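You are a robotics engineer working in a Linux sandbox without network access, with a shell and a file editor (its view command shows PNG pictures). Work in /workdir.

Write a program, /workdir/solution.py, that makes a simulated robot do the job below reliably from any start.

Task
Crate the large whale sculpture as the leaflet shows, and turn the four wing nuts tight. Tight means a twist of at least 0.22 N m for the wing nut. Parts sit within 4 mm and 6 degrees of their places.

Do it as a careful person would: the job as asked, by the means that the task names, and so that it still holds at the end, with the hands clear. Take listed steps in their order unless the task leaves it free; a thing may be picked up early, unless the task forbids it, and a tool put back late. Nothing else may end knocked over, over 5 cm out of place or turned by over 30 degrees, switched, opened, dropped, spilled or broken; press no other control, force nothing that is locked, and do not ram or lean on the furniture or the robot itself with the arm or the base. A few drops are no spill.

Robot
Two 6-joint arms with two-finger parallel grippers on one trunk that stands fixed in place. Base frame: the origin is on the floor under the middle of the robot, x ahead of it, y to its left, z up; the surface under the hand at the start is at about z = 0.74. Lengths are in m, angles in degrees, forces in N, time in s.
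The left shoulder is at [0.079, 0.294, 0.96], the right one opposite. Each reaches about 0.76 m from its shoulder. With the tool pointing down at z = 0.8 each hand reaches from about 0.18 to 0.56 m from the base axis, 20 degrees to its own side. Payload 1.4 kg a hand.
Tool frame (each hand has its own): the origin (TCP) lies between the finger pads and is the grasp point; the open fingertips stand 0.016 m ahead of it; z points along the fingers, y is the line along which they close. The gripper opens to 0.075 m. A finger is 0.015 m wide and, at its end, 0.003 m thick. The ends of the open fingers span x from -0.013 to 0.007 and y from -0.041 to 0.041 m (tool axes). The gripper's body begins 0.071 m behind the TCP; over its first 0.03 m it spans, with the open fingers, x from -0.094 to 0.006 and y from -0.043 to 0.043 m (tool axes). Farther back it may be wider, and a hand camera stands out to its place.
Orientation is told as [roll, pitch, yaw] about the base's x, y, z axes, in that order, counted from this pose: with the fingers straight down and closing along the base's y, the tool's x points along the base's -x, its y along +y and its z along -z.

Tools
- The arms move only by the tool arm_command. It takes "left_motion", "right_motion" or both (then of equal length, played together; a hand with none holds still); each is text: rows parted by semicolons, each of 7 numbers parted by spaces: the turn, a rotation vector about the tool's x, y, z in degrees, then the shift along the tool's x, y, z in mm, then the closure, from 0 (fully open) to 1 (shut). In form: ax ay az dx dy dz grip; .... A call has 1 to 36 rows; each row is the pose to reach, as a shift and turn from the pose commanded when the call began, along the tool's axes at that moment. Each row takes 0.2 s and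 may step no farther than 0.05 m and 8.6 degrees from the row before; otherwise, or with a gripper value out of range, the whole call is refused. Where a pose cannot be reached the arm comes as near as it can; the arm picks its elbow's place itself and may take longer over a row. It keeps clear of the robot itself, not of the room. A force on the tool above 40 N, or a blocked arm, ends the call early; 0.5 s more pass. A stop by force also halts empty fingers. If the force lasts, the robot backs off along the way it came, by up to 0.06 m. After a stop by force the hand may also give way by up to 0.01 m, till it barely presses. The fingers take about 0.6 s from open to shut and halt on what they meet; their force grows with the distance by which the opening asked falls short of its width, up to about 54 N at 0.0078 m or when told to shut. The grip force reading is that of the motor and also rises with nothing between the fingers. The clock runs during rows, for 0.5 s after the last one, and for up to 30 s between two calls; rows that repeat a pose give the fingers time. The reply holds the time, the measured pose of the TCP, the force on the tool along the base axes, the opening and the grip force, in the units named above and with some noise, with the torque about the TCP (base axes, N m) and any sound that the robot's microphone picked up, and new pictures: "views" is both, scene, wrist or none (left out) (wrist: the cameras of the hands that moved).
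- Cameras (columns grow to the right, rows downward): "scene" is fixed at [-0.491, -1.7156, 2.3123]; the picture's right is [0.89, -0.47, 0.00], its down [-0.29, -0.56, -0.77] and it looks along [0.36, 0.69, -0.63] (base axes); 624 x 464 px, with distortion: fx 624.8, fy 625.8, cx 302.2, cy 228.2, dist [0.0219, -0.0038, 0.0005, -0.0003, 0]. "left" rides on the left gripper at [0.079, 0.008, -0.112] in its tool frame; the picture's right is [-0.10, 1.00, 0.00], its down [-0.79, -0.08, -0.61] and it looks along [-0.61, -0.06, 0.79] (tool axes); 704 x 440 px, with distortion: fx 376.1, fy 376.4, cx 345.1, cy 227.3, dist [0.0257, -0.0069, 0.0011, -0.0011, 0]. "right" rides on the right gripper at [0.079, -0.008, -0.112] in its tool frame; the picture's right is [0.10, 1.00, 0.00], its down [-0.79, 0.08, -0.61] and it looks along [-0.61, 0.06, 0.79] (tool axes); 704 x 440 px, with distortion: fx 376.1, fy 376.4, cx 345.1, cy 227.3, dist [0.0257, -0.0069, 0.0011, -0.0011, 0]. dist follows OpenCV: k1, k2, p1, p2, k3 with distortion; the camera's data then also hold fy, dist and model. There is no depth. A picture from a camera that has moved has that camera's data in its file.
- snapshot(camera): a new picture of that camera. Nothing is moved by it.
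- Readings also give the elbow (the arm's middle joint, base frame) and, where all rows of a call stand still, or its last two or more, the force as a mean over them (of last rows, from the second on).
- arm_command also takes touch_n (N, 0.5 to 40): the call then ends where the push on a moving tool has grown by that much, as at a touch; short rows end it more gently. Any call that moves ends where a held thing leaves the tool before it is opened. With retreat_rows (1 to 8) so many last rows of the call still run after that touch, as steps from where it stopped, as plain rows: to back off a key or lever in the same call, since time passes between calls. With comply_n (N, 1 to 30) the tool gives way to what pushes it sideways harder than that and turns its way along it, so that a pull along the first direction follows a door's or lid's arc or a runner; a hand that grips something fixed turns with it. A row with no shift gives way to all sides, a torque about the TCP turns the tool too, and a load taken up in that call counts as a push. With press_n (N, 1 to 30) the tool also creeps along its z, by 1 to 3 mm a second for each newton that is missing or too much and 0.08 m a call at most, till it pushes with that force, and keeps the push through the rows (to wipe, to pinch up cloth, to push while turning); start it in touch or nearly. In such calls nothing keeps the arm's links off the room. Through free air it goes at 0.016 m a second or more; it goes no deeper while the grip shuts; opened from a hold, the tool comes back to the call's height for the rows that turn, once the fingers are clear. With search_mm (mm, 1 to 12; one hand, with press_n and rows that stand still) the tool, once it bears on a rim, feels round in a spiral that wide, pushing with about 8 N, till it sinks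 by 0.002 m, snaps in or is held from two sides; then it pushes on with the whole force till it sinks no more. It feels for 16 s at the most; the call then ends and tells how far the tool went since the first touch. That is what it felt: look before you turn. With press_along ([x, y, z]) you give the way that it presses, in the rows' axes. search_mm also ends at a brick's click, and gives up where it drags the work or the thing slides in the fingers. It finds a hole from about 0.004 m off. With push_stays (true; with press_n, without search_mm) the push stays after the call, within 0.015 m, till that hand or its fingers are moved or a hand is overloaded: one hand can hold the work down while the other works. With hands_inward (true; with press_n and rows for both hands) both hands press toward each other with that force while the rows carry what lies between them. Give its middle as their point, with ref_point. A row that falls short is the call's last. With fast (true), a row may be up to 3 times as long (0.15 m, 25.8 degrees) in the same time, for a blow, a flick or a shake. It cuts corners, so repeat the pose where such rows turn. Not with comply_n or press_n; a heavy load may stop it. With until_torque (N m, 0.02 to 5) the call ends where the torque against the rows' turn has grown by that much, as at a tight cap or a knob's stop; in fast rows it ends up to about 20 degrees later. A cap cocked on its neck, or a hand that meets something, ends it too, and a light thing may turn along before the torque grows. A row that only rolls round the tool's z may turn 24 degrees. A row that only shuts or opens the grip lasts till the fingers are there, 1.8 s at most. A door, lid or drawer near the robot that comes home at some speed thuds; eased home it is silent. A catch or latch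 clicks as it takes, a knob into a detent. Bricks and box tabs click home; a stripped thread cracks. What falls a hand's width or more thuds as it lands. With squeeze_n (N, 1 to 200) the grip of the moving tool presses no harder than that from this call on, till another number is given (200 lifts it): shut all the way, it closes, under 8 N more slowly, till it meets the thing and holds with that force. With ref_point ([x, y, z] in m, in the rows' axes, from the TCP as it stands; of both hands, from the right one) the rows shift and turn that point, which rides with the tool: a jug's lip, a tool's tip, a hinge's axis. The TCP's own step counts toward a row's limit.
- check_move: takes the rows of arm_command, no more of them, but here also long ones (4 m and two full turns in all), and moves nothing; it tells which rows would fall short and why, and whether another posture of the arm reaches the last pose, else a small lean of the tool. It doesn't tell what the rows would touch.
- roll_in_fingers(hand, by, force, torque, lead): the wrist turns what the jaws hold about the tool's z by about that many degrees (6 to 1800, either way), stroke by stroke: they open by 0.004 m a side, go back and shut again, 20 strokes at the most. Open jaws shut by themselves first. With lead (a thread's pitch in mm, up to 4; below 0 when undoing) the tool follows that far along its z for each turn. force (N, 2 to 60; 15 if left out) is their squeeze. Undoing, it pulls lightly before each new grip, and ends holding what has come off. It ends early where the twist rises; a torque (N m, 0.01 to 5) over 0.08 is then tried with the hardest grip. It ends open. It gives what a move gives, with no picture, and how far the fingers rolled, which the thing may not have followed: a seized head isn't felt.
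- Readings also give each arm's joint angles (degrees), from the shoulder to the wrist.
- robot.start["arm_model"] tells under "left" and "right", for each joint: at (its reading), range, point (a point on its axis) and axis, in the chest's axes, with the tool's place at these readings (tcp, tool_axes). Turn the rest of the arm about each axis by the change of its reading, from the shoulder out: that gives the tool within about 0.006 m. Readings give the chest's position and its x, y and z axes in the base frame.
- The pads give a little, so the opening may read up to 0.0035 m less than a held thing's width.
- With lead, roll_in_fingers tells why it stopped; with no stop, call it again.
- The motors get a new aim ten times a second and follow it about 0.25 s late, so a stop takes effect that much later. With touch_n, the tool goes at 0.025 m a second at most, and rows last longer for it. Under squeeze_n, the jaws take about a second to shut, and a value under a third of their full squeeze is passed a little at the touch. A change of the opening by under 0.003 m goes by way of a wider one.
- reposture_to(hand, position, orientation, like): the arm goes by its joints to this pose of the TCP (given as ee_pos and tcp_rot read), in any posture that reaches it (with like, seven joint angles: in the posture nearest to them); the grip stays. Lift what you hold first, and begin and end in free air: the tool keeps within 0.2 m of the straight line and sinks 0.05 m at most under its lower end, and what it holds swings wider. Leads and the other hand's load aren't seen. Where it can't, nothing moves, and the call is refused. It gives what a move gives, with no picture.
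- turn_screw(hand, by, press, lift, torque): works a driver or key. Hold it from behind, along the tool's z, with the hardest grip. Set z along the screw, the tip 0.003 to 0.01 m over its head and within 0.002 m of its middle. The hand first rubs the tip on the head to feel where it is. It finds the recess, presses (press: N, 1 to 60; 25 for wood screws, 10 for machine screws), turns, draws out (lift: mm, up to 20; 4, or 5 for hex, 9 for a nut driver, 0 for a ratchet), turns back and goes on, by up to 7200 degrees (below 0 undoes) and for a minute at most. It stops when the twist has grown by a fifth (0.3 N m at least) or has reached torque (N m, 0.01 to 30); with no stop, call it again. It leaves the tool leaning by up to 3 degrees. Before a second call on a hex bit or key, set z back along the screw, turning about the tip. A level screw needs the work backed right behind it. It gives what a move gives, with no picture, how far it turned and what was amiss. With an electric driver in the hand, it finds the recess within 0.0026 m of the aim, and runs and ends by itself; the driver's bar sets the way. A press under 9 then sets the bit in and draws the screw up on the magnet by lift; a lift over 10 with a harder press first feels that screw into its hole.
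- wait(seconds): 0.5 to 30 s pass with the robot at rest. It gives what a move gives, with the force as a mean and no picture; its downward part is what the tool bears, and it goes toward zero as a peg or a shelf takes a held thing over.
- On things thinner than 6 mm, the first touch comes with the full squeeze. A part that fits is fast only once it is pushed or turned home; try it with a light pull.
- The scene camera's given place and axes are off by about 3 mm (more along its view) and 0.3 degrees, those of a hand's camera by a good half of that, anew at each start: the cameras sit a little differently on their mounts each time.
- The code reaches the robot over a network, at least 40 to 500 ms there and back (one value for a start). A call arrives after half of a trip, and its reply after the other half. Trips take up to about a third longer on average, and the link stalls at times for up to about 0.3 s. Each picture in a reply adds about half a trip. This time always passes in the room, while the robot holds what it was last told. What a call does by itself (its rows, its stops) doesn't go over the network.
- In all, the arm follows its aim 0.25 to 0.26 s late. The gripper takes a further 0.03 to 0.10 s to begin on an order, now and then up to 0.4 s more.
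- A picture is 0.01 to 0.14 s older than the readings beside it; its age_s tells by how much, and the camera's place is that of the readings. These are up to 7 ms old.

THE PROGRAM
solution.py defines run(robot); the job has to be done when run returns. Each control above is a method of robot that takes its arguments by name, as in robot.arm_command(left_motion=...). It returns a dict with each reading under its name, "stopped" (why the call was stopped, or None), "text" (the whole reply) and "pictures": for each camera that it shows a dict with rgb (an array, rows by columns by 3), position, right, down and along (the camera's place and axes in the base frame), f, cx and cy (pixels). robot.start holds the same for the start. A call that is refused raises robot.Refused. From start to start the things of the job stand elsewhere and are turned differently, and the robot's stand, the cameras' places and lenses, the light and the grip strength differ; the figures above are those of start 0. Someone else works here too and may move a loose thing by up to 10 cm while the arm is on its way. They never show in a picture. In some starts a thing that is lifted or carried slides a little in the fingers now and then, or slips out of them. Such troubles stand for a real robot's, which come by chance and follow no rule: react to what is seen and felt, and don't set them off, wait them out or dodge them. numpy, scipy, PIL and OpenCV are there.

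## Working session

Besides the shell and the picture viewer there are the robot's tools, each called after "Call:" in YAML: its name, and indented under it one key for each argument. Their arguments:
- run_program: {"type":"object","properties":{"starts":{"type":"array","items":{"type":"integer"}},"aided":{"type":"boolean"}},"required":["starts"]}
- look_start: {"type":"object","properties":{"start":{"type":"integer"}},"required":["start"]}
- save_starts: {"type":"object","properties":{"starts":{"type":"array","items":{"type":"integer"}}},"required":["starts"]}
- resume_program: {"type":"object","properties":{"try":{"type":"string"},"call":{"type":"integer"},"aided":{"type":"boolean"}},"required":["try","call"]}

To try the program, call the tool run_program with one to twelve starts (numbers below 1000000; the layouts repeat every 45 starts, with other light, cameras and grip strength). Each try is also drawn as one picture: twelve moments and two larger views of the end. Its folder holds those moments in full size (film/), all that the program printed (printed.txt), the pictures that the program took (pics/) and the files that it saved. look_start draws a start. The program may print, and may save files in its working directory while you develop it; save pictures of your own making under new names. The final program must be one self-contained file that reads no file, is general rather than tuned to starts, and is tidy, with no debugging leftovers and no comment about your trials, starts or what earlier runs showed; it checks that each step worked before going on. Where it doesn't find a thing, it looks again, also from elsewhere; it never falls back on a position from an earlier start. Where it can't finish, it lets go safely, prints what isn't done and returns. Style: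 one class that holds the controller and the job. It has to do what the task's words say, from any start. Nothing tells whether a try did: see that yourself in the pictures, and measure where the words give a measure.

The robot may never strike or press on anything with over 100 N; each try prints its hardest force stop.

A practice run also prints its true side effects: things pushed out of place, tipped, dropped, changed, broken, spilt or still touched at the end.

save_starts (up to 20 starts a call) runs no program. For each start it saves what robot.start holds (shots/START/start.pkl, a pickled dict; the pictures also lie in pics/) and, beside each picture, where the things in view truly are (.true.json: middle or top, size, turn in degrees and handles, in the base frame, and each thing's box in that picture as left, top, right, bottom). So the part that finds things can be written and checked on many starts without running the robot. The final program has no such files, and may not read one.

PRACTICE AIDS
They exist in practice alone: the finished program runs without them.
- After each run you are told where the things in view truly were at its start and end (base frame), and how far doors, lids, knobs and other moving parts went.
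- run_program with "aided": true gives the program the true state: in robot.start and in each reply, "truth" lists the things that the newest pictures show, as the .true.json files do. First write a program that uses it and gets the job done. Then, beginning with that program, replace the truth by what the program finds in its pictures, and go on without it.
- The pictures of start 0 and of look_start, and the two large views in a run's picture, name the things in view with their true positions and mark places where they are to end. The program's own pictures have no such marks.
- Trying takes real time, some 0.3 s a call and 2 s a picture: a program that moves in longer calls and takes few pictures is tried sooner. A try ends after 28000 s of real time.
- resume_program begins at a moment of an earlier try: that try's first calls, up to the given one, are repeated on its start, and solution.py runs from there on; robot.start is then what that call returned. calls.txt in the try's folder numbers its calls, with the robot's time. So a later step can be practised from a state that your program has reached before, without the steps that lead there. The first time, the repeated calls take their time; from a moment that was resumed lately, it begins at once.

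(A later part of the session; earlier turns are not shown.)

```bash
cd /workdir && cat src/h_plan.py
```

```text
    # ------------------------------------------------------------ choosing grasps

    def reach_costs(self, arm, tools, rise, care):
        """How awkward it is to hold something at these tool poses, to lift it by rise and to back off from it.
        With more care, postures near the ends of the joints' range cost more."""
        costs = np.full(tools.shape[:-2], np.inf)
        wrists = apply(tools, (-0.044, 0, -0.1663))
        some = ((tools[..., 2, 2] < 0.1) & (apply(tools, (0.083, 0, -0.118))[..., 2] > (TABLE + 15) * MM)
                & (norm(wrists - self.frames(arm)[0][:3, 3]) < 0.62))
        some[some] = np.isfinite(strain(joints_for(arm.side, inv(self.root(arm)) @ tools[some]), -12))
        if some.any():
            rise = np.broadcast_to(rise, some.shape)[some]
            poses = np.array([tools[some], shifted(tools[some], np.outer(rise, EZ)), tools[some] @ pose(EZ * -STANDOFF)])
            postures = self.readings_for(arm, poses)
            twisted = np.abs(postures - postures[0]).max((0, 2)) > 60 * DEG
            worst = strain(postures).max(0)
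            costs[some] = np.where(twisted, np.inf, worst + care * worst ** 2 + 0.5 * (1 + tools[some][:, 2, 2]))
        return costs

    def room_costs(self, arm, tools, openings, rise, scenery, least):
        """How tight it is for the hand at these tool poses, on the way to them and on the way up from them."""
        poses = [tools @ pose(EZ * -back) for back in np.linspace(0, STANDOFF, 4)]
        poses += [shifted(tools, np.outer(rise * up, EZ)) for up in np.linspace(0, 1, 2 + int(rise.max() / 0.02))[1:]]
        openings = openings - np.where(np.arange(len(poses)) < 4, 0, PLAY)[:, None]
        gaps = self.clearance(arm, self.readings_for(arm, np.array(poses)), openings, scenery, beside=PARKED).min(0)
        return np.select([gaps > 1 * MM, gaps > least], [2 * np.maximum(1 - gaps / (8 * MM), 0) ** 2, SQUEEZE + 4 - gaps / MM], np.inf)

    def make_table(self, thing, arms, tools, openings, rise, extra, care=1, least=1 * MM):
        """Choices of a tool pose, in rows and columns; the room for the hand is checked only for the promising ones."""
        arms, openings, rise, extra = (np.broadcast_to(a, tools.shape[:2]) for a in (arms, openings, rise, extra))
        table = Record(thing=thing, arms=arms, tools=tools, openings=openings, rise=rise, least=least, costs=extra.copy(),
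                       checked=np.zeros(arms.shape, bool))
        for a, arm in enumerate(self.arms):
            own = (arms == a) & np.isfinite(extra)
            table.costs[own] += self.reach_costs(arm, tools[own], rise[own], care)
        return table

    def cheapest(self, tables, extra=0.0, without=()):
        """The column for which the tables' best rows cost the least together: that cost, the column and those rows."""
        while True:
            totals = extra + sum(table.costs.min(0) for table in tables)
            columns = np.argsort(totals)[:min(30, np.isfinite(totals).sum())]
            if not len(columns):
                return np.inf, 0, [0] * len(tables)
            rows = [table.costs[:, columns].argmin(0) for table in tables]
            if all(table.checked[row[0], columns[0]] for table, row in zip(tables, rows)):
                return totals[columns[0]], columns[0], [row[0] for row in rows]
            for table, row in zip(tables, rows):
                self.check_room(table, row, columns, without)

    def check_room(self, table, rows, columns, without=()):
        for a, arm in enumerate(self.arms):
            own = (table.arms[rows, columns] == a) & ~table.checked[rows, columns]
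            at = rows[own], columns[own]
            if own.any():
                scenery = self.obstacles(table.thing, *without)
                table.costs[at] += self.room_costs(arm, table.tools[at], table.openings[at], table.rise[at], scenery, table.least)
                table.checked[at] = True

    def lift_of(self, thing):
        """How far straight up a thing has to be taken to be free."""
        shape, heights = thing.part.shape, np.arange(5, 140, 5) * MM
        points = apply(self.where(thing), np.vstack([shape.edges[::4, :3], shape.tubes[::4, :3]])) + heights[:, None, None] * EZ
        near = gaps_to(self.scenery(thing), points, 0.0, 5 * MM).min(1) < 4 * MM
        return max(20 * MM, heights[near].max(initial=0) + 8 * MM)

    def ways_out(self, thing):
        """The table for picking a thing up: a row for each skew, a column for each arm and grasp."""
        part, tools, openings, extra = thing.part, [], [], []
        for skew in [skew for skew in part.skews if norm((thing.T[:3, :3] @ skew)[:2]) < (44 if part is self.kit.nut else 31) * DEG]:
            G = pose(part.pinches, turn(skew)) @ shifted(part.grasps, -part.pinches)
            opening = np.minimum(part.widths + PLAY + norm(skew) * part.spans, OPEN)
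            middles, radii = spread_hand(self.right.balls, opening - 0.5 * PLAY)
            clear = (gaps_to([(part.shape, pose())], apply(G, middles), radii, 1 * MM).min(1) > 0) | (norm(skew) == 0)
            clear &= (np.abs(skew) < part.most_skew + 0.1 * DEG).all(1)
            turned = thing.T @ G @ inv(part.grasps)
            if norm(skew) and abs(thing.T[2, :3] @ unit(skew)) > 0.9:
                corners = apply(turned[clear], part.shape.edges[::12, :3])
                clear[clear] = gaps_to(self.obstacles(thing), corners, 0.0, 5 * MM).min(1, initial=1.0) > 2 * MM
            tools.append(thing.T @ G)
            openings.append(opening)
            extra.append(np.where(clear, norm(skew) * 5 + (norm(skew) > 0), np.inf))
        return self.make_table(thing, np.repeat([0, 1], len(part.grasps)), np.tile(tools, (1, 2, 1, 1)), np.tile(openings, 2),
                               self.lift_of(thing), np.tile(extra + part.costs, 2) + thing.grudges, least=-3 * MM)

    def ways_in(self, thing, seat):
        """The table for putting a thing in its seat: a row for each way round and each pose at which it may be let go."""
        part = thing.part
        turns = about(2, np.arange(0, 180, 15) * DEG) if part is self.kit.nut else [pose()]
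        ends = [Record(way=T @ twin, drop=drop, lean=lean) for drop, lean in seat.releases for T in turns for twin in part.twins]
        targets = np.array([self.in_mouth(seat.T, seat, end.drop - seat.rise, end.lean) @ end.way for end in ends])
        drops, leans = np.array([[[end.drop], [abs(end.lean)]] for end in ends]).transpose(1, 0, 2)
        extra = drops / (20 * MM) + (drops > 0) + leans / (3 * DEG) + np.tile(np.where(part.rough, np.inf, part.costs), 2)
        table = self.make_table(thing, np.repeat([0, 1], len(part.grasps)), np.tile(targets[:, None] @ part.grasps, (1, 2, 1, 1)),
                                np.tile(part.widths + PLAY, 2), seat.rise - drops + 8 * MM, extra, care=8)
        table.ends = ends
        return table

    @staticmethod
    def in_mouth(T, seat, height, lean):
        """The pose of a part whose seat is at T, at a height over the seat's mouth and leaning on its rim."""
        return shifted(T, EZ * seat.rise) @ about(0, lean) @ pose(EZ * height)

    def make_move(self, cost, out, column, **goal):
        """A move that picks a thing up and takes it to a seat, to a spot or to the other hand."""
        row = np.where(out.checked, out.costs, np.inf)[:, column].argmin()
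        return Record(cost=cost, thing=out.thing, arm=self.arms[out.arms[row, column]], opening=out.openings[row, column],
                      reach=inv(out.thing.T) @ out.tools[row, column], grasp=column % len(out.thing.part.grasps),
                      lift=out.rise[row, column], **{"seat": None, "spot": None, "meeting": None, **goal})

    def move_to_seat(self, out, seat, way):
        cost, column, rows = self.cheapest([out, way])
        return self.make_move(cost, out, column, seat=seat, end=way.ends[rows[1]])

    def spots(self, thing):
        """Poses at which the thing could stand for a while, with the cost of each."""
        shape = thing.part.shape
        places = grid(np.array([(self.bench[0, 0] + 0.04, -0.42), (0.2, 0.46)]), 25 * MM, TABLE * MM)
        tries = shifted(about(2, np.arange(0, 360, 15) * DEG), places[:, None]).reshape(-1, 4, 4)
        skin = np.vstack([shape.core[:10], shape.edges[::1 + len(shape.edges) // 40, :3]])
        for points in (skin[:4], skin):
            points = apply(tries, points)
            gaps = np.minimum(gaps_to([(self.room, pose()), *self.obstacles(thing)], points, 0.0, 30 * MM),
                              points[..., 0] - self.bench[0, 0] - 10 * MM).min(1)
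            tries, gaps = tries[gaps > 10 * MM], gaps[gaps > 10 * MM]
        return tries, 1 - gaps / (30 * MM)

    def good_columns(self, table, count=12, standing=False):
        """For each arm, some well-differing columns of a table that have room for the hand; with standing, only those whose
        grasp lets the part be stood on the bench."""
        part = table.thing.part
        middles, radii = spread_hand(self.right.balls, part.widths + PLAY)
        barred = np.tile(np.where(standing & ((apply(part.grasps, middles)[..., 2] - radii).min(1) < 0), np.inf, 0), 2)
        columns = np.flatnonzero(np.isfinite(table.costs.min(0) + barred))
        for _ in range(3):
            self.check_room(table, table.costs[:, columns].argmin(0), columns)
        costs = np.where(table.checked, table.costs, np.inf).min(0) + barred
        return [a * len(part.grasps) + k for a, own in enumerate(costs.reshape(2, -1)) for k in varied(part.grasps, own, count)]

    def move_to_spot(self, out, ways, firsts=None, shun=None):
        """The first of two moves to the seats of ways, with the thing put down between them.
        With no ways: a move to where it is easy to reach, and out of the way of the point shun."""
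        thing, part = out.thing, out.thing.part
        spots, extra = self.spots(thing)
        firsts = firsts or self.good_columns(out, standing=True)
        halves = [[(column, np.where(out.checked, out.costs, np.inf)[:, column].min()) for column in firsts],
                  [(column, way.costs[:, column].min()) for way in ways for column in self.good_columns(way, 8, True)]]
        if not ways:
            halves.pop()
            extra = extra + 8 * np.min([norm(spots[:, :2, 3] - self.frames(arm)[0][:2, 3]) for arm in self.arms], 0)
        if shun is not None:
            extra = extra + np.where(norm(spots[:, :3, 3] - shun) < 0.22, np.inf, 0)
        if not all(halves) or not len(spots):
            return NO_MOVE
        tables = []
        for half in halves:
            columns, costs = map(np.array, zip(*half))
            arms, grasps = np.divmod(columns, len(part.grasps))
            tables.append(self.make_table(thing, arms[:, None], spots @ part.grasps[grasps, None], part.widths[grasps, None] + PLAY,
                                          20 * MM, (costs + 0.5 * part.costs[grasps])[:, None]))
        cost, spot, rows = self.cheapest(tables, extra)
        return self.make_move(cost + (9 if self.is_slat(part) else 3), out, firsts[rows[0]], spot=spots[spot])

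    def move_by_hands(self, out, seats, ways):
        """A move in which one hand picks a thing up and passes it to the other, which takes it to one of the seats."""
        part, count = out.thing.part, len(out.thing.part.grasps)
        firsts = np.array(self.good_columns(out, 14), int)
        seconds = [(k, column) for k, way in enumerate(ways) for column in self.good_columns(way, 28)]
        if not len(firsts) or not seconds:
            return NO_MOVE
        columns, meetings = np.r_[firsts, [column for _, column in seconds]], self.meetings(part)
        own = np.r_[np.where(out.checked, out.costs, np.inf).min(0)[firsts], [ways[k].costs[:, c].min() for k, c in seconds]]
        arms, grasps = np.divmod(columns, count)
        costs = own[:, None] + self.make_table(out.thing, arms[:, None], meetings @ part.grasps[grasps, None], 0.0, 0.0, 0.0).costs
        options = []
        for i in range(len(firsts)):
            for j in np.flatnonzero(arms != arms[i]):
                if j >= len(firsts) and np.isfinite(totals := costs[i] + costs[j]).any():
                    options += [(totals[m], i, j, m) for m in np.argsort(totals)[:2] if np.isfinite(totals[m])]
        apart = {}
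        for cost, i, j, m in sorted(options):
            giver, taker = self.arms[arms[i]], self.arms[arms[j]]
            if (i, j) not in apart:
                apart[i, j] = self.hands_apart(part, giver, grasps[i], grasps[j])
            if apart[i, j]:
                q, p = (self.readings_for(arm, meetings[m] @ part.grasps[grasps[k]]) for arm, k in ((giver, i), (taker, j)))
                if min(self.clearance(giver, q, 0.02, self.obstacles(), beside=p),
                       self.clearance(taker, p, 0.02, self.obstacles(), beside=q)) > -12 * MM:
                    k, column = seconds[j - len(firsts)]
                    return self.make_move(cost + 3, out, firsts[i], meeting=meetings[m], second=grasps[j], seat=seats[k],
                                          end=ways[k].ends[ways[k].costs[:, column].argmin()])
        return NO_MOVE

    def meetings(self, part):
        """Poses of a part, in the air before the robot, at which it could pass from hand to hand."""
        turns = Rotation.random(700, random_state=0).as_matrix()
        middle = np.mean([self.frames(arm)[0][:3, 3] for arm in self.arms], 0) * (1, 1, 0)
        return np.concatenate([pose(middle + place - turns @ part.shape.middle, turns)
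                               for place in ((0.28, 0, 0.19), (0.28, 0.09, 0.17), (0.36, 0.03, 0.22))])

    def hands_apart(self, part, giver, first, second):
        """Whether two hands can hold a part by these grasps together, and each come and go while the other holds it."""
        hands = []
        for arm, k in ((giver, first), (self.other(giver), second)):
            middles, radii = spread_hand(arm.balls, part.widths[k] + np.array([0, PLAY, PLAY]))
            hands.append((apply(part.grasps[k] @ pose(np.outer((0, 0.3, 1), EZ) * -STANDOFF), middles), radii))
        (a, ra), (b, rb) = hands
        wanted = (ra + np.where(ra > 7 * MM, 6, 2) * MM)[:, None] + rb + np.where(rb > 7 * MM, 6, 2) * MM
        return all((cdist(a[i], b[j]) > wanted).all() for i, j in ((0, 0), (0, 1), (0, 2), (1, 0), (2, 0)))

    def spot_for(self, arm):
        """A pose on the bench at which the arm can stand the thing that it holds."""
        thing = arm.held
        spots, extra = self.spots(thing)
        spots = np.concatenate([spots @ twin for twin in thing.part.twins])
        tools = self.tool_for(arm, shifted(spots, EZ * 5 * MM))
        table = self.make_table(thing, int(arm is self.right), tools[None], thing.width + PLAY, 20 * MM, 0.0)
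        far = 4 * norm(spots[:, :2, 3] - self.frames(arm)[0][:2, 3]) + norm(spots[:, :3, 3] - self.where(thing)[:3, 3])
        cost, spot, _ = self.cheapest([table], np.resize(extra, len(spots)) + far)
        if not np.isfinite(cost):
            raise RuntimeError("there is no room to put the " + thing.part.name + " down")
        return spots[spot]

    def loose_near(self, thing):
        """The loose parts round a thing, the nearest first."""
        loose = [other for other in self.things if len(other.part.grasps) and not other.seat and other is not thing]
        return sorted(loose, key=lambda other: norm(other.T[:3, 3] - thing.T[:3, 3]))[:6]

    def pick_cost(self, thing, without=()):
        return self.cheapest([self.ways_out(thing)], 0, without)[0]

    def move_blocker(self, thing):
        """A move that takes away a loose neighbour which keeps the hands from the thing."""
        near = self.loose_near(thing)
        costs = np.minimum([self.pick_cost(thing, near[:count]) for count in range(len(near) + 1)], 3 * SQUEEZE)
        for k in np.argsort(np.diff(costs)):
            if costs[k + 1] < costs[k] - SQUEEZE / 2:
                move = self.move_to_spot(self.ways_out(near[k]), [], shun=thing.T[:3, 3])
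                if np.isfinite(move.cost):
                    return move
        return NO_MOVE

    def plan(self, seats):
        """The next move toward filling these seats, which all take the same part."""
        outs = [self.ways_out(thing) for thing in self.of_kind(seats[0].part) if not thing.seat]
        ways = [self.ways_in(outs[0].thing, seat) for seat in seats]
        for out in outs:
            out.ways = [Record(**{**vars(way), "thing": out.thing, "costs": way.costs.copy(), "checked": way.checked.copy()})
                        for way in ways]
        moves = [[self.move_to_seat(out, seat, way) for seat, way in zip(seats, out.ways)] for out in outs]
        pairs = zip(*linear_sum_assignment([[min(move.cost, 9 + move.cost / 20, 20) for move in row] for row in moves]))
        best = min((moves[i][j] for i, j in pairs), key=lambda move: move.cost - 4 * (move.seat.T[0, 3] > 0))
        if best.cost > 6:
            best = cheaper(best, *[self.move_to_spot(out, out.ways) for out in outs])
        if best.cost > (8 if self.is_slat(seats[0].part) else SQUEEZE):
            best = cheaper(best, *[self.move_by_hands(out, seats, out.ways) for out in outs])
        for out in outs:
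            if best.cost > SQUEEZE and any(np.isfinite(way.costs.min()) for way in out.ways):
                best = cheaper(best, self.move_blocker(out.thing))
                best = best if np.isfinite(best.cost) else self.move_to_spot(out, [])
        return best

    def plan_ahead(self, seats, later):
        """A move, if one is needed, that fetches a part of a later step before these seats are filled and bar the way to it."""
        for seat in {id(seat.part): seat for seat in later}.values():
            for thing in [thing for thing in self.of_kind(seat.part) if not thing.seat and not thing.lost]:
                near = self.loose_near(thing)
                with self.imagined(seats):
                    cost_then = self.pick_cost(thing, near)
                if cost_then > SQUEEZE and self.pick_cost(thing, near) < cost_then - 1:
                    out = self.ways_out(thing)
                    move = self.move_blocker(thing) if self.cheapest([out])[0] > SQUEEZE else NO_MOVE
                    firsts = self.good_columns(out, standing=True)
                    if move is NO_MOVE and firsts:
                        with self.imagined([other for step in self.steps.values() for other in step
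                                            if not other.done and not among(other.part, (seat.part, self.kit.nut))]):
                            move = self.move_to_spot(out, [self.ways_in(thing, seat)], firsts)
                    if np.isfinite(move.cost):
                        return move
        return None

    @contextmanager
    def imagined(self, seats):
        """Plans made within this reckon with these seats as filled."""
        self.ghosts = [(seat.part.shape, seat.T) for seat in seats]
        try:
            yield
        finally:
            self.ghosts = []
```

```bash
cd /workdir && cat src/i_carry.py
```

```text
    # ------------------------------------------------------------ picking up

    def loosen(self, thing, cov):
        """Widens the filter's doubt about a thing that may have moved."""
        self.P[thing.at:thing.at + 6, thing.at:thing.at + 6] += cov

    def slipping(self, thing, shift_mm, turn_deg):
        """The covariance of a held thing's sliding between the pads, which is mostly downward."""
        down = self.tool(thing.arm)[2, :3]
        axes = turn(EY * np.arctan2(down[0], down[2]))
        A = adjoint(inv(thing.T) @ pose(apply(thing.T, thing.pinch)))
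        return A @ spread(np.array([0.4, 0.1, 1]) * shift_mm, np.array([0.1, 1, 0.1]) * turn_deg, axes) @ A.T

    def look(self, arm, thing):
        """Takes a picture and corrects the filter by the base and by what is seated near the thing."""
        view = self.picture(arm)
        self.track(view, self.base)
        marks = [t for t in self.things if t.seat and among(t.part, (self.kit.post, self.kit.lid)) and t is not thing]
        for mark in sorted(marks, key=lambda t: norm(t.T[:3, 3] - self.where(thing)[:3, 3]))[:2]:
            self.track(view, mark)
        return view

    def masks_for(self, views, thing):
        """Brings the views' places up to date, and gives the part of each in which the thing may show."""
        for view in views:
            view.T = self.tool(view.arm) @ view.arm.mount
        return [view.free & 1 - self.cover(view, thing) for view in views]

    def search(self, views, thing, cov, guesses=(), likely=None):
        """Searches the views widely for a thing, round where it is thought to be and round other guesses; likely is a pose
        that stands unless another is clearly better. The filter follows the outcome; tells whether that is a sure find."""
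        shape, others, fits = thing.part.shape, self.scenery(thing), []
        masks = self.masks_for(views, thing)

        def fit_near(T, cov, searches):
            starts = [climb(lambda tries, blur: self.support(views, shape, tries, blur, masks), T, cov * size, blurs)[0]
                      for size, blurs in searches]
            found = [fit_shape(views, shape, T, cov, others, (3, 2, 2), start) for start in [T, *starts]]
            for fit in found:
                step = offset(T, fit.T)
                fit.merit = fit.share * fit.seen / (fit.seen + 10) - 0.005 * step @ np.linalg.solve(cov, step)
            return found

        if likely is not None:
            snug = spread(thing.part.snug[:3], thing.part.snug[3:])
            favourite = max(fit_near(likely, snug, [(1, (2, 1))]), key=lambda fit: fit.merit)
            favourite.merit += 0.1
            fits.append(favourite)
        cov = cov + spread(0.3, 0.1)
        for T in [self.where(thing), *guesses] if not fits or favourite.merit < 0.95 else ():
            fits += [fit for fit in fit_near(T, cov, ((0.2, (4, 2, 1)), (1, (8, 4, 2, 1)), (1, (4, 2, 1))))
                     if gaps_to(others, apply(fit.T, shape.edges[::2, :3]), 0.0, 1 * MM).min() > -2.2 * MM]
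        best = max(fits, key=lambda fit: fit.merit, default=Record(share=0.0))
        self.note(views[0].arm, "search %s" % ["%.2f/%.0f" % (f.share, f.seen) for f in fits[:1] + [best] if f.share], np.zeros(0))
        favoured = likely is not None and best is favourite
        if best.share < (0.52 if favoured else 0.6) or best.seen < 10:
            return False
        self.reset(thing, inv(self.tool(thing.arm)) @ best.T if thing.arm else best.T, snug if favoured else cov, thing.arm)
        return favoured or self.agree([self.track(view, thing, start=self.where(thing)) for view in views])

    @staticmethod
    def agree(fits):
        """Whether some view has found the thing and none that shows it well has failed to."""
        return any(fit.found for fit in fits) and all(fit.share > 0.68 or fit.seen < 25 for fit in fits)

    def check_bench(self, view, but):
        """Marks the loose things that ought to be in the view and are not."""
        for thing in self.things:
            if len(thing.part.grasps) and thing is not but and not thing.seat and not thing.arm:
                if norm(thing.T[:3, 3] - view.T[:3, 3]) < 0.35:
                    fit = self.track(view, thing)
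                    thing.lost = not fit.found if fit.found or fit.seen > 40 and fit.share < 0.4 else thing.lost

    def pick(self, move):
        """Comes to the thing in two looks, grips it and lifts it."""
        arm, thing, part = move.arm, move.thing, move.thing.part
        first = thing.T
        self.make_room(arm, self.readings_for(arm, np.array([shifted(first @ move.reach, EZ * up) for up in (0, move.lift)])))
        near = first @ move.reach @ pose(EZ * -STANDOFF)
        far = self.readings_for(arm, shifted(near @ pose(np.outer((-0.05, -0.025, 0), EZ)), EZ * 0.04))
        for q in far[np.isfinite(strain(far)) & (self.clearance(arm, far, OPEN, self.obstacles()) > 15 * MM)][:1]:
            self.travel(arm, q, OPEN)
            view = self.look(arm, thing)
            self.loosen(thing, self.resting(thing.T, 1, 1))
            fit = self.track(view, thing)
            self.check_bench(view, thing)
            thing.lost = not fit.found and fit.seen > 10
            if any(t.lost and norm(t.T[:3, 3] - first[:3, 3]) < 0.2 for t in self.things):
                raise RuntimeError("something near the " + part.name + " has moved")
        self.travel(arm, self.readings_for(arm, thing.T @ move.reach @ pose(EZ * -STANDOFF)), move.opening)
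        view = self.look(arm, thing)
        self.loosen(thing, self.resting(thing.T, 0.3, 0.3))
        fit = self.track(view, thing)
        thing.lost = not fit.found and fit.seen > 14
        if thing.lost:
            raise RuntimeError("the " + part.name + " is not where it was")
        goal = thing.T @ move.reach
        self.settle(arm, goal @ pose(EZ * -STANDOFF), 2.5 * MM, tries=1)
        if self.slide(arm, goal, 10 * MM) not in (None, FELL_SHORT) or self.settle(arm, goal, 0.8 * MM, tries=2) > 5 * MM:
            self.slide(arm, goal @ pose(EZ * -STANDOFF))
            thing.lost = True
            raise RuntimeError("the hand met something on its way to the " + part.name)
        seen = inv(self.tool(arm)) @ thing.T
        self.set_opening(arm, 0.0)
        if arm.width < 0.75 * part.widths[move.grasp] - 2 * MM:
            self.set_opening(arm, move.opening)
            self.back_off(arm)
            thing.lost = True
            raise RuntimeError("the fingers did not get hold of the " + part.name)
        self.claim(arm, thing, move.grasp)
        self.slide(arm, shifted(self.tool(arm), EZ * move.lift), 12 * MM)
        if arm.width > thing.width + 2 * MM:
            self.reset(thing, seen, spread(1.5, 5), arm)
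            raise RuntimeError("the " + part.name + " sits askew in the fingers")
        self.check_hold(arm, 1.0, 2.0)

    def claim(self, arm, thing, k):
        """The shut fingers are taken to have squared the thing between them, save a nut, which they hold by its round hub."""
        part, seen = thing.part, inv(self.tool(arm)) @ self.where(thing)
        thing.grasp, thing.pinch, thing.width, planned = part.grasps[k], part.pinches[k], part.widths[k], inv(part.grasps[k])
        by_hub = part is self.kit.nut and 10 * MM < thing.width < 20 * MM
        shift = (apply(seen, thing.pinch) - apply(planned, thing.pinch)) * (1, 0, 1)
        askew = rotvec(seen[:3, :3] @ planned[:3, :3].T)
        yaw = np.clip(askew @ planned[:3, 2], -20 * DEG, 20 * DEG) * by_hub
        held = shifted(swung(planned, askew * EY, apply(planned, thing.pinch)), shift) @ about(2, yaw)
        thing.seat, arm.held = None, thing
        self.reset(thing, held, spread(0.4, np.array([0.6, 0.6, 8 if by_hub else 0.6])), arm)
        self.loosen(thing, self.slipping(thing, 0.8, 1.0))

    def hand_over(self, giver, meeting, k):
        """Holds the thing out at the meeting pose, where the other hand takes it by its grasp k."""
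        taker, thing = self.other(giver), giver.held
        grasp, width = thing.part.grasps[k], thing.part.widths[k]
        self.park(taker)
        self.travel(giver, self.readings_for(giver, self.tool_for(giver, meeting)))
        self.check_hold(giver, 1.5, 3.0)
        self.travel(taker, self.readings_for(taker, self.where(thing) @ grasp @ pose(EZ * -1.5 * STANDOFF)), width + 1.3 * PLAY)
        for back in (0.7 * STANDOFF, 0):
            self.check_hold(giver, 0.3, 0.5, [giver, taker])
            self.slide(taker, self.where(thing) @ grasp @ pose(EZ * -back), 8 * MM)
        self.settle(taker, self.where(thing) @ grasp, 1 * MM, tries=2)
        self.set_opening(taker, 0.0)
        if not 0.75 * width - 2 * MM < taker.width < width + 2 * MM:
            self.set_opening(taker, width + 2 * PLAY)
            self.back_off(taker)
            raise RuntimeError("the " + taker.name + " hand did not get hold of the " + thing.part.name)
        giver.held = None
        self.claim(taker, thing, k)
        self.set_opening(giver, giver.width + 1.2 * PLAY)
        self.back_off(giver, 1.5 * STANDOFF)
        self.check_hold(taker, 1.5, 3.0, [giver, taker])

    def feel_hold(self, arm):
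        """Fingers that have shut altogether have lost their thing."""
        if arm.held and arm.width < 1.3 * MM:
            thing = self.drop_claim(arm)
            thing.lost = True
            raise RuntimeError("the " + thing.part.name + " has slipped out of the fingers")

    def check_hold(self, arm, shift_mm, turn_deg, cameras=None):
        """Makes sure that the arm still holds its thing, and sees how it now sits in the fingers."""
        thing, views = arm.held, [self.look(camera, arm.held) for camera in cameras or [arm]]
        self.feel_hold(arm)
        self.loosen(thing, self.slipping(thing, shift_mm, turn_deg))
        return self.agree([self.track(view, thing) for view in views]) or self.search(views, thing, self.slipping(thing, 4, 8))

    def drop_claim(self, arm):
        """The thing that the arm held is taken to stay where it is now."""
        thing, T = arm.held, self.where(arm.held)
        arm.held = None
        self.reset(thing, T, spread(1.0, 1.0))
        return thing

    # ------------------------------------------------------------ putting down

    @staticmethod
    def tool_for(arm, T):
        """The tool's pose that puts the held thing at T."""
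        return T @ inv(arm.held.T)

    def post_helper(self, arm, T, tools):
        """Brings the other hand's camera to where it sees the held thing at T from the side, clear of these tool poses.
        Gives the arms whose cameras then show the thing."""
        helper, part, beside = self.other(arm), arm.held.part, self.readings_for(arm, tools)
        points = apply(T, part.shape.middle + (part.shape.half + 2 * MM) * CUBE)
        points[:, 2] = np.clip(points[:, 2], points[:, 2].min() + 6 * MM, points[:, 2].min() + 30 * MM)
        own = unit(points.mean(0) - apply(tools[-1], arm.mount[:3, 3]))

        def slant(sights):
            end_on = (sights @ T[:3, 0]) ** 2 * self.is_slat(part)
            return 1.5 * (sights @ own) ** 2 + 3 * (sights[:, 2] + 0.55) ** 2 + 2.5 * end_on

        goal = None if part is self.kit.nut else self.vantage(helper, points, (0.2, 0.25, 0.31, 0.38, 0.46), slant, beside)
        if goal is not None:
            with suppress(RuntimeError):
                if norm(goal - helper.q) > 0:
                    self.travel(helper, goal, 0.0)
                return [helper, arm]
        self.make_room(arm, beside)
        return [arm]

    def is_slat(self, part):
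        return among(part, (self.kit.long, self.kit.short))

    def true_seat(self, seat):
        """A slat's place is between the grooves of its two posts, as they stand."""
        if not self.is_slat(seat.part):
            return seat.T
        ends = []
        for sign in (-1, 1):
            end = apply(seat.T, EX * sign * seat.part.shape.half[0])
            post = min(self.of_kind(self.kit.post), key=lambda t: norm(t.T[:2, 3] - end[:2]))
            grooves = apply(post.T, np.array([(x, y, z) for x, y in ((11, 0), (0, 11)) for z in (0, 95)]) * MM)
            ends.append(min(grooves, key=lambda p: norm(p - (*end[:2], POST_TOP * MM))))
        along = ends[1] - ends[0]
        return pose((*np.mean(ends, 0)[:2], seat.T[2, 3]), turn(EZ * np.arctan2(along[1], along[0])))

    def bear(self, arm, poses, points, forces):
        """Takes the held thing through poses, one a row, while it bears with forces on these points of each row."""
        tools = self.tool_for(arm, poses)
        torques = np.cross(points - tools[:, None, :3, 3], forces)
        if self.drive(arm, self.readings_for(arm, tools), push=np.c_[forces.sum(1), torques.sum(1)]):
            raise RuntimeError("the " + arm.name + " arm was stopped with the " + arm.held.part.name)

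    def bear_down(self, arm, poses, forces):
        self.bear(arm, poses, apply(poses, arm.held.part.shape.middle)[:, None], np.outer(forces, -EZ)[:, None])

    def misses(self, thing, seat, way):
        """Where the two ends of a held thing's foot are, relative to their places in the mouth of its seat."""
        ends = np.outer((-1, 1), EX) * (seat.part.shape.half[0] if seat.part is not self.kit.nut else 3 * MM)
        return apply(inv(self.in_mouth(self.true_seat(seat), seat, 0, 0)) @ self.where(thing) @ inv(way), ends) - ends

    def lift_out(self, arm, seat, way):
        self.slide(arm, shifted(self.tool(arm), EZ * max(8 * MM - self.misses(arm.held, seat, way)[:, 2].min(), 0)), 6 * MM)

    def dip_rows(self, seat, end, corner):
        """The poses in which a part goes into its seat by this lower corner first, and the points and forces with which it bears."""
        sx, sy = corner
        keys = np.cumsum(DIP[:, 0])
        rows = np.stack([np.interp(np.arange(keys[-1] + 1), keys, column) for column in DIP[:, 1:].T], 1)
        heights, gaps, short, share = np.maximum(rows[:, :2] * MM, -seat.rise), rows[:, 2:4] * MM, rows[:, 4] * MM, rows[:, 5]
        corners = seat.part.shape.half * [(sx, sy, 0), (-sx, sy, 0)]
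        length = norm(corners[0] - corners[1])
        T = (about(2, sx * sy * np.diff(gaps)[:, 0] / length) @ about(1, sx * np.diff(heights)[:, 0] / length)
             @ about(0, -sy * ROLL * share + end.lean * (1 - share)))
        T = shifted(T, corners[0] + np.c_[-sx * short, -sy * gaps[:, 0], heights[:, 0]] - apply(T, corners[0]))
        mouth = self.in_mouth(self.true_seat(seat), seat, 0, 0)
        forces = np.insert(rows[:, 6:], 3, 0, 1).reshape(-1, 2, 3) * (sx, sy, -1) @ mouth[:3, :3].T
        return mouth @ T @ end.way, apply(mouth @ T, corners), forces

    def dip_corners(self, arm, seat, end):
        """The corners by which the arm can bring its part into the seat, the handiest first."""
        corners, costs = [(sx, sy) for sx in (1, -1) for sy in (1, -1) if sy * end.lean <= 0], []
        for corner in corners:
            poses, points, _ = self.dip_rows(seat, end, corner)
            postures = self.readings_for(arm, self.tool_for(arm, poses[:-3:3]))
            gap = self.clearance(arm, postures, arm.width, self.obstacles(), beside=PARKED).min()
            lever = norm(points[0, 0] - apply(poses[0], arm.held.pinch))
            costs.append(strain(postures, -90).max() + max(6 - gap / MM, 0) / 3 + 5 * lever)
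        return [corners[k] for k in np.argsort(costs) if costs[k] < min(costs) + 1.5]

    def dip(self, arm, seat, end, cameras, corners):
        """Feeds a flat part into its seat. The joints stick and slip by more than its play, so it is tipped, set in by one
        corner and pushed against the seat's walls, and only then righted."""
        thing, depth = arm.held, min(0.66 * seat.rise, 6 * MM)
        for attempt in range(6):
            poses, points, forces = self.dip_rows(seat, end, corners[attempt % len(corners)])
            if attempt:
                self.lift_out(arm, seat, end.way)
                self.slide(arm, self.tool_for(arm, shifted(poses[0], EZ * 4 * MM)), 8 * MM)
                self.check_hold(arm, 0.5, 1.0, cameras)
            levers = norm((points - apply(poses, thing.pinch)[:, None]) * (1, 1, 0))
            forces[..., 2] *= np.minimum(1, 0.09 / levers)
            self.bear(arm, poses, points, forces)
            felt = self.misses(thing, seat, end.way)
            self.note(arm, "felt", felt)
            self.check_hold(arm, 0.5, 1.0, cameras)
            miss = self.misses(thing, seat, end.way)
            self.note(arm, "dip %s" % (corners[attempt % len(corners)],), miss)
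            wedged = seat.part is self.kit.cradle and (felt + miss)[:, 2].max() < -1.6 * MM
            if (wedged or (miss[:, 2] < -depth).all()) and (np.abs(miss[:, :2]) < 3.5 * MM).all():
                return
        raise RuntimeError("the " + thing.part.name + " does not go into its place")

    def peck(self, arm, seat, way, cameras):
        """Sets a part lightly on its rods, again and again and round about the aim, till it goes on."""
        thing, lead, mouth = arm.held, np.zeros(3), self.in_mouth(seat.T, seat, 0, 0)
        shares = np.array([0, 0, 0.2, 0.4, 0.6, 0.75, 0.9, 1, 1])
        for attempt in range(25):
            miss = self.misses(thing, seat, way)
            self.note(arm, "peck", miss)
            if seat.part is not self.kit.nut:
                if (miss[:, 2] < -1.8 * MM).all() and (np.abs(miss[:, :2]) < 3.5 * MM).all():
                    return
            elif attempt and (miss[:, 2].mean() < 1.5 * MM or attempt % 4 == 0) and self.is_caught(arm):
                return
            miss = self.misses(thing, seat, way)
            if not attempt or np.abs(miss[:, :2]).max() > 7 * MM:
                if attempt:
                    self.lift_out(arm, seat, way)
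                self.slide(arm, self.tool_for(arm, shifted(mouth @ way, EZ * 5 * MM)), 6 * MM)
                self.check_hold(arm, 0.15, 0.15, cameras)
                miss = self.misses(thing, seat, way)
            aside = turn(EZ * 2.4 * attempt) @ EX * 0.3 * MM * np.sqrt(max(attempt - 2, 0) % 14)
            poses = mouth @ pose(aside + lead + np.outer(4 - 7 * shares, EZ) * MM) @ way
            poses[0] = shifted(self.where(thing), EZ * max(3 * MM - miss[:, 2].min(), 0))
            self.bear_down(arm, poses, np.clip(2.5 * shares - 1.5, 0, 1) * 3)
            if self.misses(thing, seat, way)[:, 2].mean() < -1.5 * MM or attempt % 3 == 2:
                self.check_hold(arm, 0.5, 1.0, cameras)
            astray = np.clip(self.misses(thing, seat, way).mean(0) - aside, -2.5 * MM, 2.5 * MM)
            lead = np.clip(lead - 0.35 * astray * (1, 1, 0), -3 * MM, 3 * MM)
        raise RuntimeError("the " + thing.part.name + " does not go into its place")

    def is_caught(self, arm):
        """Whether the held thing has gone on a rod: the arm then cannot swing it aside."""
        before = self.where(arm.held)[:3, 3]
        swing = np.eye(6)[0] * 14 * MM / norm((before - self.frames(arm)[0][:3, 3])[:2])
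        swing *= (1, -1)[self.clearance(arm, arm.q + np.outer((1, -1), swing), arm.width, self.obstacles()).argmax()]
        self.drive(arm, arm.q + np.outer((0, 0.3, 0.6, 1, 1), swing), push=np.r_[-1.0 * EZ, 0, 0, 0])
        self.note(arm, "swing", (self.where(arm.held)[:3, 3] - before)[None])
        return norm((self.where(arm.held)[:3, 3] - before)[:2]) < 6 * MM

    def note(self, *arguments):
        pass

    def let_go(self, arm, play=0.7 * PLAY):
        """Opens the fingers a little and draws them back."""
        self.set_opening(arm, arm.held.width + play)
        self.drop_claim(arm)
        self.back_off(arm)

    def back_off(self, arm, far=STANDOFF):
        path = self.line(arm, self.tool(arm) @ pose(EZ * -far))
        self.follow(arm, path, 10 * MM)
        self.arrive(arm, path[-1])

    def put_in(self, arm, seat, end):
        """Carries the held thing to its seat and lets it go there."""
        thing, middle = arm.held, seat.part.shape.middle
        way = end.way @ about(2, yaw_of(thing.grasp @ thing.T) * (seat.part is self.kit.nut))
        corners = self.dip_corners(arm, seat, end) if self.is_slat(seat.part) or seat.part is self.kit.cradle else None
        above = shifted(self.dip_rows(seat, end, corners[0])[0][0], EZ * 6 * MM) if corners else shifted(seat.T @ way, EZ * (seat.rise + 12 * MM))
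        hover, low = self.tool_for(arm, above), self.tool_for(arm, self.in_mouth(seat.T, seat, end.drop - seat.rise, end.lean) @ way)
        self.travel(arm, self.readings_for(arm, hover))
        cameras = self.post_helper(arm, shifted(seat.T @ way, EZ * seat.rise), np.array([low, low @ pose(EZ * -STANDOFF), hover]))
        self.check_hold(arm, 1.5, 3.0, cameras)
        if seat.part is self.kit.whale:
            self.slide(arm, self.tool_for(arm, shifted(seat.T, EZ * 6 * MM)), 6 * MM)
            self.check_hold(arm, 0.3, 0.5, cameras)
        elif corners:
            self.dip(arm, seat, end, cameras, corners)
        else:
            self.peck(arm, seat, way, cameras)
        top = (apply(self.where(thing), middle) - apply(seat.T, middle))[2]
        heights = np.r_[np.linspace(top, end.drop, 2 + int(abs(top - end.drop) / (5 * MM)))[1:], [end.drop] * 4]
        poses = np.array([self.in_mouth(self.true_seat(seat), seat, height - seat.rise, end.lean) @ way for height in heights])
        self.bear_down(arm, poses, np.r_[np.zeros(len(heights) - 4), 1.5, 3, 3, 0] * (end.drop == 0))
        self.note(arm, "bottom", offset(poses[-1], self.where(thing)).reshape(2, 3) * [[1], [MM / DEG]])
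        if seat.part is self.kit.nut:
            return self.start_thread(arm, seat, way)
        self.let_go(arm)
        self.confirm(thing, seat, cameras)
        for _ in range(5):
            if self.is_stuck(thing, seat):
                self.confirm(thing, seat, [self.tamp(thing, seat)])

    def confirm(self, thing, seat, cameras):
        """Sees where a thing that was let go has come to rest, and counts its seat as filled if that is the place."""
        shape, slat = thing.part.shape, self.is_slat(thing.part)
        most = 18 if slat else 5 if thing.part is self.kit.cradle else 0
        heights = np.arange(0, apply(thing.T, shape.middle)[2] - apply(seat.T, shape.middle)[2] + 5 * MM, 2.5 * MM)
        pitches = pose(shape.middle) @ about(1, np.arange(-most, most + 1) * DEG) @ pose(-shape.middle)
        for other in self.of_kind(self.kit.post) if slat else ():
            self.loosen(other, spread(0.3, 0.5))
        for other in [None, *self.arms]:
            if other and not self.look_at(other, apply(seat.T, shape.middle + shape.half * CUBE), (0.25, 0.32, 0.4)):
                continue
            views = [self.look(camera, thing) for camera in ([other] if other else cameras)]
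            place = self.true_seat(seat)
            hung = shifted(place @ pitches, np.outer(np.r_[0, heights], EZ)[:, None]).reshape(-1, 4, 4)
            hung = hung[varied(hung, -self.support(views, shape, hung, 2, self.masks_for(views, thing)), 3)]
            thing.lost = not self.search(views, thing, spread(2.0, 3.0), hung, place)
            self.note(cameras[-1], "left", np.array([apply(thing.T, shape.middle) - apply(place, shape.middle), thing.T[2, :3] * MM / DEG]))
            if not thing.lost and self.sits(thing, seat):
                self.reset(thing, thing.T, spread(0.3, 0.3))
                thing.seat, seat.thing = seat, thing
                return
            if other and self.is_stuck(thing, seat):
                return

    def is_stuck(self, thing, seat):
        """Whether the thing is a slat that is in the grooves of its seat, but not down."""
        astray = apply(inv(seat.T) @ thing.T, thing.part.shape.middle)[:2]
        return self.is_slat(thing.part) and not thing.lost and not thing.seat and norm(astray) < 6 * MM and abs(thing.T[2, 1]) < 0.2

    def tamp(self, thing, seat):
        """Presses with shut fingertips on the higher end of a stuck slat; gives the arm that did it."""
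        shape = thing.part.shape
        points = apply(thing.T, shape.middle + (shape.half - (30 * MM, shape.half[1], 4.5 * MM)) * CUBE)
        top = points[points[:, 2].argmax()]
        depth = np.clip(top[2] - seat.T[2, 3] - 39.5 * MM, 0, 25 * MM)
        turns = np.array([tool_turn(heading, tilt, yaw) for heading in range(-90, 91, 15) for tilt in range(5, 46, 10)
                          for yaw in range(-120, 121, 30)])
        tips = apply(pose(R=turns), np.array([(x, y, 16) for x in (6.5, -5) for y in (3, -3)]) * MM)
        weights = np.exp(-tips[..., 2:] / (1.5 * MM))
        tools = pose(top - EZ * depth - (tips * weights).sum(1) / weights.sum(1), turns)
        table = self.make_table(thing, np.repeat([0, 1], len(tools)), np.tile(tools, (1, 2, 1, 1)), PLAY, depth + 14 * MM, 0.0, 4)
        cost, column, _ = self.cheapest([table])
        if not np.isfinite(cost):
            raise RuntimeError("no hand can press the stuck slat down")
        arm, goal = self.arms[column // len(tools)], table.tools[0, column]
        above = shifted(goal, EZ * (depth + 14 * MM))
        self.travel(arm, self.readings_for(arm, above), 0.0)
        self.look(arm, thing)
        self.settle(arm, above, 1 * MM, tries=2)
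        poses = shifted(goal, np.outer(np.r_[np.linspace(depth + 10 * MM, 0, 8), 0, 0, 0], EZ))
        self.drive(arm, self.readings_for(arm, poses), push=np.outer(np.r_[np.zeros(8), 2, 4, 4], np.r_[-EZ, 0, 0, 0]))
        self.note(arm, "tamp", np.array([top, (self.tool(arm) - goal)[:3, 3]]))
        self.slide(arm, above)
        return arm

    def sits(self, thing, seat):
        """Whether the thing is at the seat's place, in any of its poses that look alike."""
        part, T = thing.part, thing.T
        turned = min(norm(offset(seat.T @ twin, T)[3:]) for twin in part.twins)
        return norm(apply(T, part.shape.middle) - apply(seat.T, part.shape.middle)) < 3.2 * MM and turned < seat.slant

    def put_down(self, arm, spot):
        """Stands the held thing on the bench."""
        thing = arm.held
        self.travel(arm, self.readings_for(arm, self.tool_for(arm, shifted(spot, EZ * 18 * MM))))
        self.check_hold(arm, 1.5, 3.0)
        self.bear_down(arm, shifted(spot, np.outer((14, 9, 5, 2, 0, 0, 0, 0, 0), EZ) * MM), (0, 0, 0, 0, 0.5, 1.5, 2, 2, 0.5))
        self.note(arm, "down", offset(spot, self.where(thing)).reshape(2, 3) * [[1], [MM / DEG]])
        self.let_go(arm, PLAY * (2 if self.clearance(arm, arm.q, thing.width + 2 * PLAY, self.obstacles()) > 1 * MM else 1))
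        self.reset(thing, pose((*thing.T[:2, 3], spot[2, 3]), spot[:3, :3]), self.resting(spot, 2, 2))
        thing.lost = not self.track(self.look(arm, thing), thing).found

    def carry(self, move):
        """Makes a move; if it fails, its grasp and those like it are less welcome from then on."""
        arm, grasps = move.arm, move.thing.part.grasps
        try:
            self.pick(move)
            if move.meeting is not None:
                self.hand_over(arm, move.meeting, move.second)
                arm = self.other(arm)
            if move.seat:
                self.put_in(arm, move.seat, move.end)
            else:
                self.put_down(arm, move.spot)
        except RuntimeError:
            apart = norm(offset(grasps[move.grasp], grasps) / np.repeat([0.03, 25 * DEG], 3))
            move.thing.grudges.reshape(2, -1)[int(move.arm is self.right)] += 2.5 * np.exp(-apart ** 2)
            raise
```

```bash
cd /workdir && cat src/j_nuts.py src/k_run.py; (python mock.py "list(range(0,45,2))" > tmp/mockA.txt 2>&1 &) ; (python mock.py "['036_start90','036_start94','036_start96','039_start106']+list(range(1,45,2))" > tmp/mockB.txt 2>&1 &)
```

```text
    # ------------------------------------------------------------ the wing nuts

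    def start_thread(self, arm, seat, way):
        """Gives the held nut a first turn on its rod, as far as the hand can go, and lets it go."""
        nut, poses = arm.held, seat.T @ about(2, np.arange(0, 91, 6) * -DEG) @ way
        postures = self.readings_for(arm, self.tool_for(arm, poses) @ pose(np.outer((0, -STANDOFF), EZ))[:, None])
        usable = np.isfinite(strain(postures).sum(0)) & (self.clearance(arm, postures[0], nut.width + PLAY, self.obstacles()) > 1.5 * MM)
        count = max(np.cumprod(usable).sum(), 1)
        self.bear_down(arm, poses[np.r_[:count, count - 1]], np.r_[np.full(count, 3.0), 0])
        self.let_go(arm)
        self.reset(nut, poses[count - 1], spread(0.5, 5))
        nut.seat, seat.thing = seat, nut

    def plan_stroke(self, nut):
        """The arm that can turn the nut farthest in one grip, and its tool's poses over the nut's foot, clockwise."""
        yaws, best = about(2, np.arange(240, -241, -5) * DEG), (-np.inf, None, None)
        for arm in self.arms:
            for tilt in range(-10, 61, 5):
                R = tool_turn(0, tilt)
                lowest = apply(pose(R=R), np.array([(6.5, 0, 16), (-5, 0, 16)]) * MM)[:, 2].min()
                tools = yaws @ pose(-(R @ (-1.5, 0, 10)) * (MM, MM, 0) + EZ * (3 * MM - lowest), R)
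                postures = np.array([self.readings_for(arm, shifted(tools, (*nut.seat.T[:2, 3], z * MM))) for z in NUT_TRAVEL])
                costs = strain(postures, 3).max(0)
                usable = np.isfinite(costs)
                if usable.any():
                    usable[usable] = self.clearance(arm, postures[1, usable], AROUND_NUT, self.obstacles(nut), beside=PARKED) > 2 * MM
                for first in np.flatnonzero(usable):
                    last = first + np.cumprod(usable[first:first + 34]).sum()
                    worth = 5 * (last - first) - 0.1 * abs(tilt) - 8 * costs[first:last].max()
                    best = max(best, (worth, arm, tools[first:last]), key=lambda option: option[0])
        if best[1] is None or len(best[2]) < 12:
            raise RuntimeError("no hand can turn one of the nuts")
        return best[1:]

    def see_nut(self, arm, nut):
        """Finds the turn and the height of a nut on its rod; tells whether it is there."""
        view = self.look(arm, nut)
        view.T = self.tool(arm) @ arm.mount
        heights = np.arange(NUT_TRAVEL[1] - 1, NUT_TRAVEL[0] + 3)
        tries = np.array([flat(*nut.seat.T[:2, 3] / MM, z, yaw) for z in heights for yaw in range(0, 180, 5)])
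        scores = self.support([view], nut.part.shape, tries, 2)
        self.reset(nut, tries[scores.argmax()], spread(np.array([0.4, 0.4, 1.5]), np.array([1.0, 1.0, 6])))
        return self.track(view, nut).found

    def twist(self, arm, nut):
        """The torque with which the hand turns the nut clockwise, as the motors tell it."""
        return arm.torque[2] + np.cross(self.tool(arm)[:3, 3] - nut.seat.T[:3, 3], arm.force)[2]

    def screw_down(self, seat):
        """Turns a nut down its rod, stroke by stroke, and tight."""
        nut = seat.thing
        arm, tools = self.plan_stroke(nut)
        height, idle, missed = float(np.clip(nut.T[2, 3] / MM, *NUT_TRAVEL[::-1])), [0.06], 0

        def stroke():
            return shifted(tools, (*seat.T[:2, 3], height * MM))

        self.make_room(arm, self.readings_for(arm, stroke()))
        nears = self.readings_for(arm, stroke() @ pose(EZ * -STANDOFF))
        start = (strain(nears, -30) + np.linspace(0, 1, len(nears))).argmin()
        self.travel(arm, nears[start], AROUND_NUT)
        self.see_nut(arm, nut)
        self.slide(arm, stroke()[start], 10 * MM)
        try:
            for count in range(650 // len(tools) + 4):
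                back = self.readings_for(arm, stroke()[np.r_[self.place_in(arm, tools):0:-4, 0]])
                if self.drive(arm, back, 1 - AROUND_NUT / OPEN, wait=True, fast=True):
                    raise RuntimeError("the hand was stopped beside a nut")
                if count % 4 == 3 or missed:
                    if self.see_nut(arm, nut):
                        height = max((height + nut.T[2, 3] / MM) / 2, NUT_TRAVEL[1])
                    elif missed > 1:
                        break
                seat.done = self.wind(arm, nut, stroke(), height - NUT_TRAVEL[1], idle)
                if seat.done:
                    break
                missed = missed + 1 if arm.width < 8 * MM else 0
                height = max(height - PITCH * len(tools) * 5 / 360, NUT_TRAVEL[1])
        finally:
            self.set_opening(arm, AROUND_NUT)
            self.back_off(arm)
        seen = self.see_nut(arm, nut)
        self.note(arm, "tight", nut.T[None, :3, 3])
        if not seen and not seat.done:
            seat.thing, nut.seat, nut.lost = None, None, True
            raise RuntimeError("a nut has come off its rod")
        seat.done = seat.done and not (seen and nut.T[2, 3] > (NUT_TRAVEL[1] + 2.5) * MM)
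        if not seat.done:
            raise RuntimeError("a nut is not yet down and tight")

    def place_in(self, arm, tools):
        """The index of the pose in tools that is turned most like the arm's tool."""
        return int(norm(offset(self.tool(arm), tools)[:, 3:]).argmin())

    def wind(self, arm, nut, tools, left, idle):
        """Grips the nut and turns it through these tool poses, in shorter steps when few millimetres of thread are left and
        when it grows stiff. idle collects the twists of free running. Tells whether the nut has come tight."""
        postures, place = self.readings_for(arm, tools), 0
        self.set_opening(arm, 0.0)
        for _ in range(len(tools) + 5):
            running = max(np.median(idle), 0.05)
            extra = self.twist(arm, nut) - running
            self.note(arm, "twist %.1f %d %.2f" % (left, place, extra), offset(tools[place], self.tool(arm)).reshape(2, 3) * [[1], [MM / DEG]])
            if extra > TIGHT:
                self.call("wait", seconds=0.5)
                if self.twist(arm, nut) - running > TIGHT - 0.05:
                    return arm.width > 8 * MM
            elif extra < 0.12 and place:
                idle.append(extra + running)
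            if place == len(tools) - 1:
                break
            last = min(place + (1 if extra > 0.12 else 7 if left < 0.9 else 11 if left < 2 else len(tools)), len(tools) - 1)
            rows = postures[np.r_[place + 3:last:3, last]]
            guard = dict(until_torque=0.5) if len(rows) > 4 else {}
            stopped = self.drive(arm, rows, hold=1, push=np.r_[-2 * EZ * (left > 3.3), 0, 0, 0], fast=len(rows) > 1, **guard)
            place = self.place_in(arm, tools) if stopped else last
        return False

    # ------------------------------------------------------------ the job

    def shelves(self, area):
        """Where within an area something may come to lie: each place's corners and height."""
        places = [(area, TABLE * MM)]
        for thing in self.things:
            if thing.part.deck is not None and not thing.lost:
                corners = apply(thing.T, np.vstack(thing.part.shape.corners))[:, :2]
                within = np.array([np.maximum(corners.min(0), area[0]), np.minimum(corners.max(0), area[1])])
                if (within[0] < within[1]).all():
                    places.append((within, thing.T[2, 3] + thing.part.deck * MM))
        return places

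    def refind(self, thing):
        """Searches for a thing that is not where it was thought to be: near that place first, then everywhere."""
        points, part = grid(self.bench, 15 * MM, (TABLE + 2) * MM), thing.part
        was, views = thing.T[:3, 3].copy(), []
        self.reset(thing, pose(-EZ), spread(1, 1))
        wishes = np.exp(-(norm(points[:, :2] - was[:2]) / 0.11) ** 2)
        for reach in (0.14, 0.2, 0.3, 1.0, 1.0):
            self.keep_high(part is not self.kit.nut)
            views += [self.scan(points, wishes) for _ in range(2 if reach < 1 else 3)]
            for _ in range(0 if reach < 0.2 else 2):
                self.inspect(views, [part], was, reach)
            self.keep_high(False)
            area = np.clip(was[:2] + [[-reach], [reach]], *self.bench + [[-0.015], [0.015]])
            found = [fit for rests in (part.rests[:1], part.rests[1:]) if rests
                     for within, level in self.shelves(area) for fit in self.detect(views, part, rests, within, level=level)]
            if found:
                T = max(found, key=lambda fit: fit.merit).T
                self.reset(thing, T, self.resting(T, 3, 2))
                thing.lost = False
                return
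            wishes = wishes + 0.3 * (norm(points[:, :2] - was[:2]) < 1.5 * reach)

    def free_hands(self):
        """Stands whatever a hand still holds on the bench."""
        for arm in self.arms:
            if arm.held:
                self.check_hold(arm, 1.5, 3.0)
                self.slide(arm, shifted(self.tool(arm), EZ * self.lift_of(arm.held)), 8 * MM)
                self.put_down(arm, self.spot_for(arm))

    def advance(self, seats):
        """One move toward finishing these seats."""
        part = seats[0].part
        self.keep_high(False)
        self.free_hands()
        for thing in [t for t in self.things if t.lost and (t.T[2, 3] > -0.5 or t.part is part)]:
            self.refind(thing)
            if thing.lost and thing.part is part:
                raise LookupError("a " + part.name + " cannot be found")
        loose_nuts = [seat for seat in seats if seat.thing and seat.part is self.kit.nut]
        if loose_nuts:
            return self.screw_down(loose_nuts[0])
        later = [seat for name in ("lid", "wing nuts") for seat in self.steps[name] if not seat.done and seat.part is not part]
        move = None if seats[0].foreseen else self.plan_ahead(seats, later)
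        for seat in seats if move is None else ():
            seat.foreseen = True
        move = move or self.plan([seat for seat in seats if seat.part is part])
        if not np.isfinite(move.cost):
            raise LookupError("no hand can bring a " + part.name + " to its place")
        self.carry(move)
        if move.seat and move.seat.thing:
            move.seat.done = part is not self.kit.nut

    def do_step(self, name):
        seats, troubles = self.steps[name], 0
        for _ in range(4 * len(seats) + 8):
            left = [seat for seat in seats if not seat.done]
            if not left:
                return
            try:
                self.advance(left)
            except (RuntimeError, self.robot.Refused) as trouble:
                print(f"{name}: {trouble}")
                troubles += 1
                if troubles > 7:
                    break
        raise RuntimeError(f"the {name} could not be put right")

    def do_job(self):
        try:
            self.survey()
            for name in self.steps:
                self.do_step(name)
        except (RuntimeError, LookupError, self.robot.Refused) as trouble:
            print("Giving up:", trouble)
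        self.stand_clear()
        left = [name for name, seats in self.steps.items() if not all(seat.done for seat in seats)]
        print("Not done: " + ", ".join(left) if left else "The whale is crated and the four wing nuts are tight.")

    def stand_clear(self):
        """Puts down what the hands hold and folds the arms away."""
        for action in (self.free_hands, lambda: self.park(self.left), lambda: self.park(self.right)):
            try:
                action()
            except (RuntimeError, self.robot.Refused) as trouble:
                print("Standing clear:", trouble)


def run(robot):
    Crater(robot).do_job()
```

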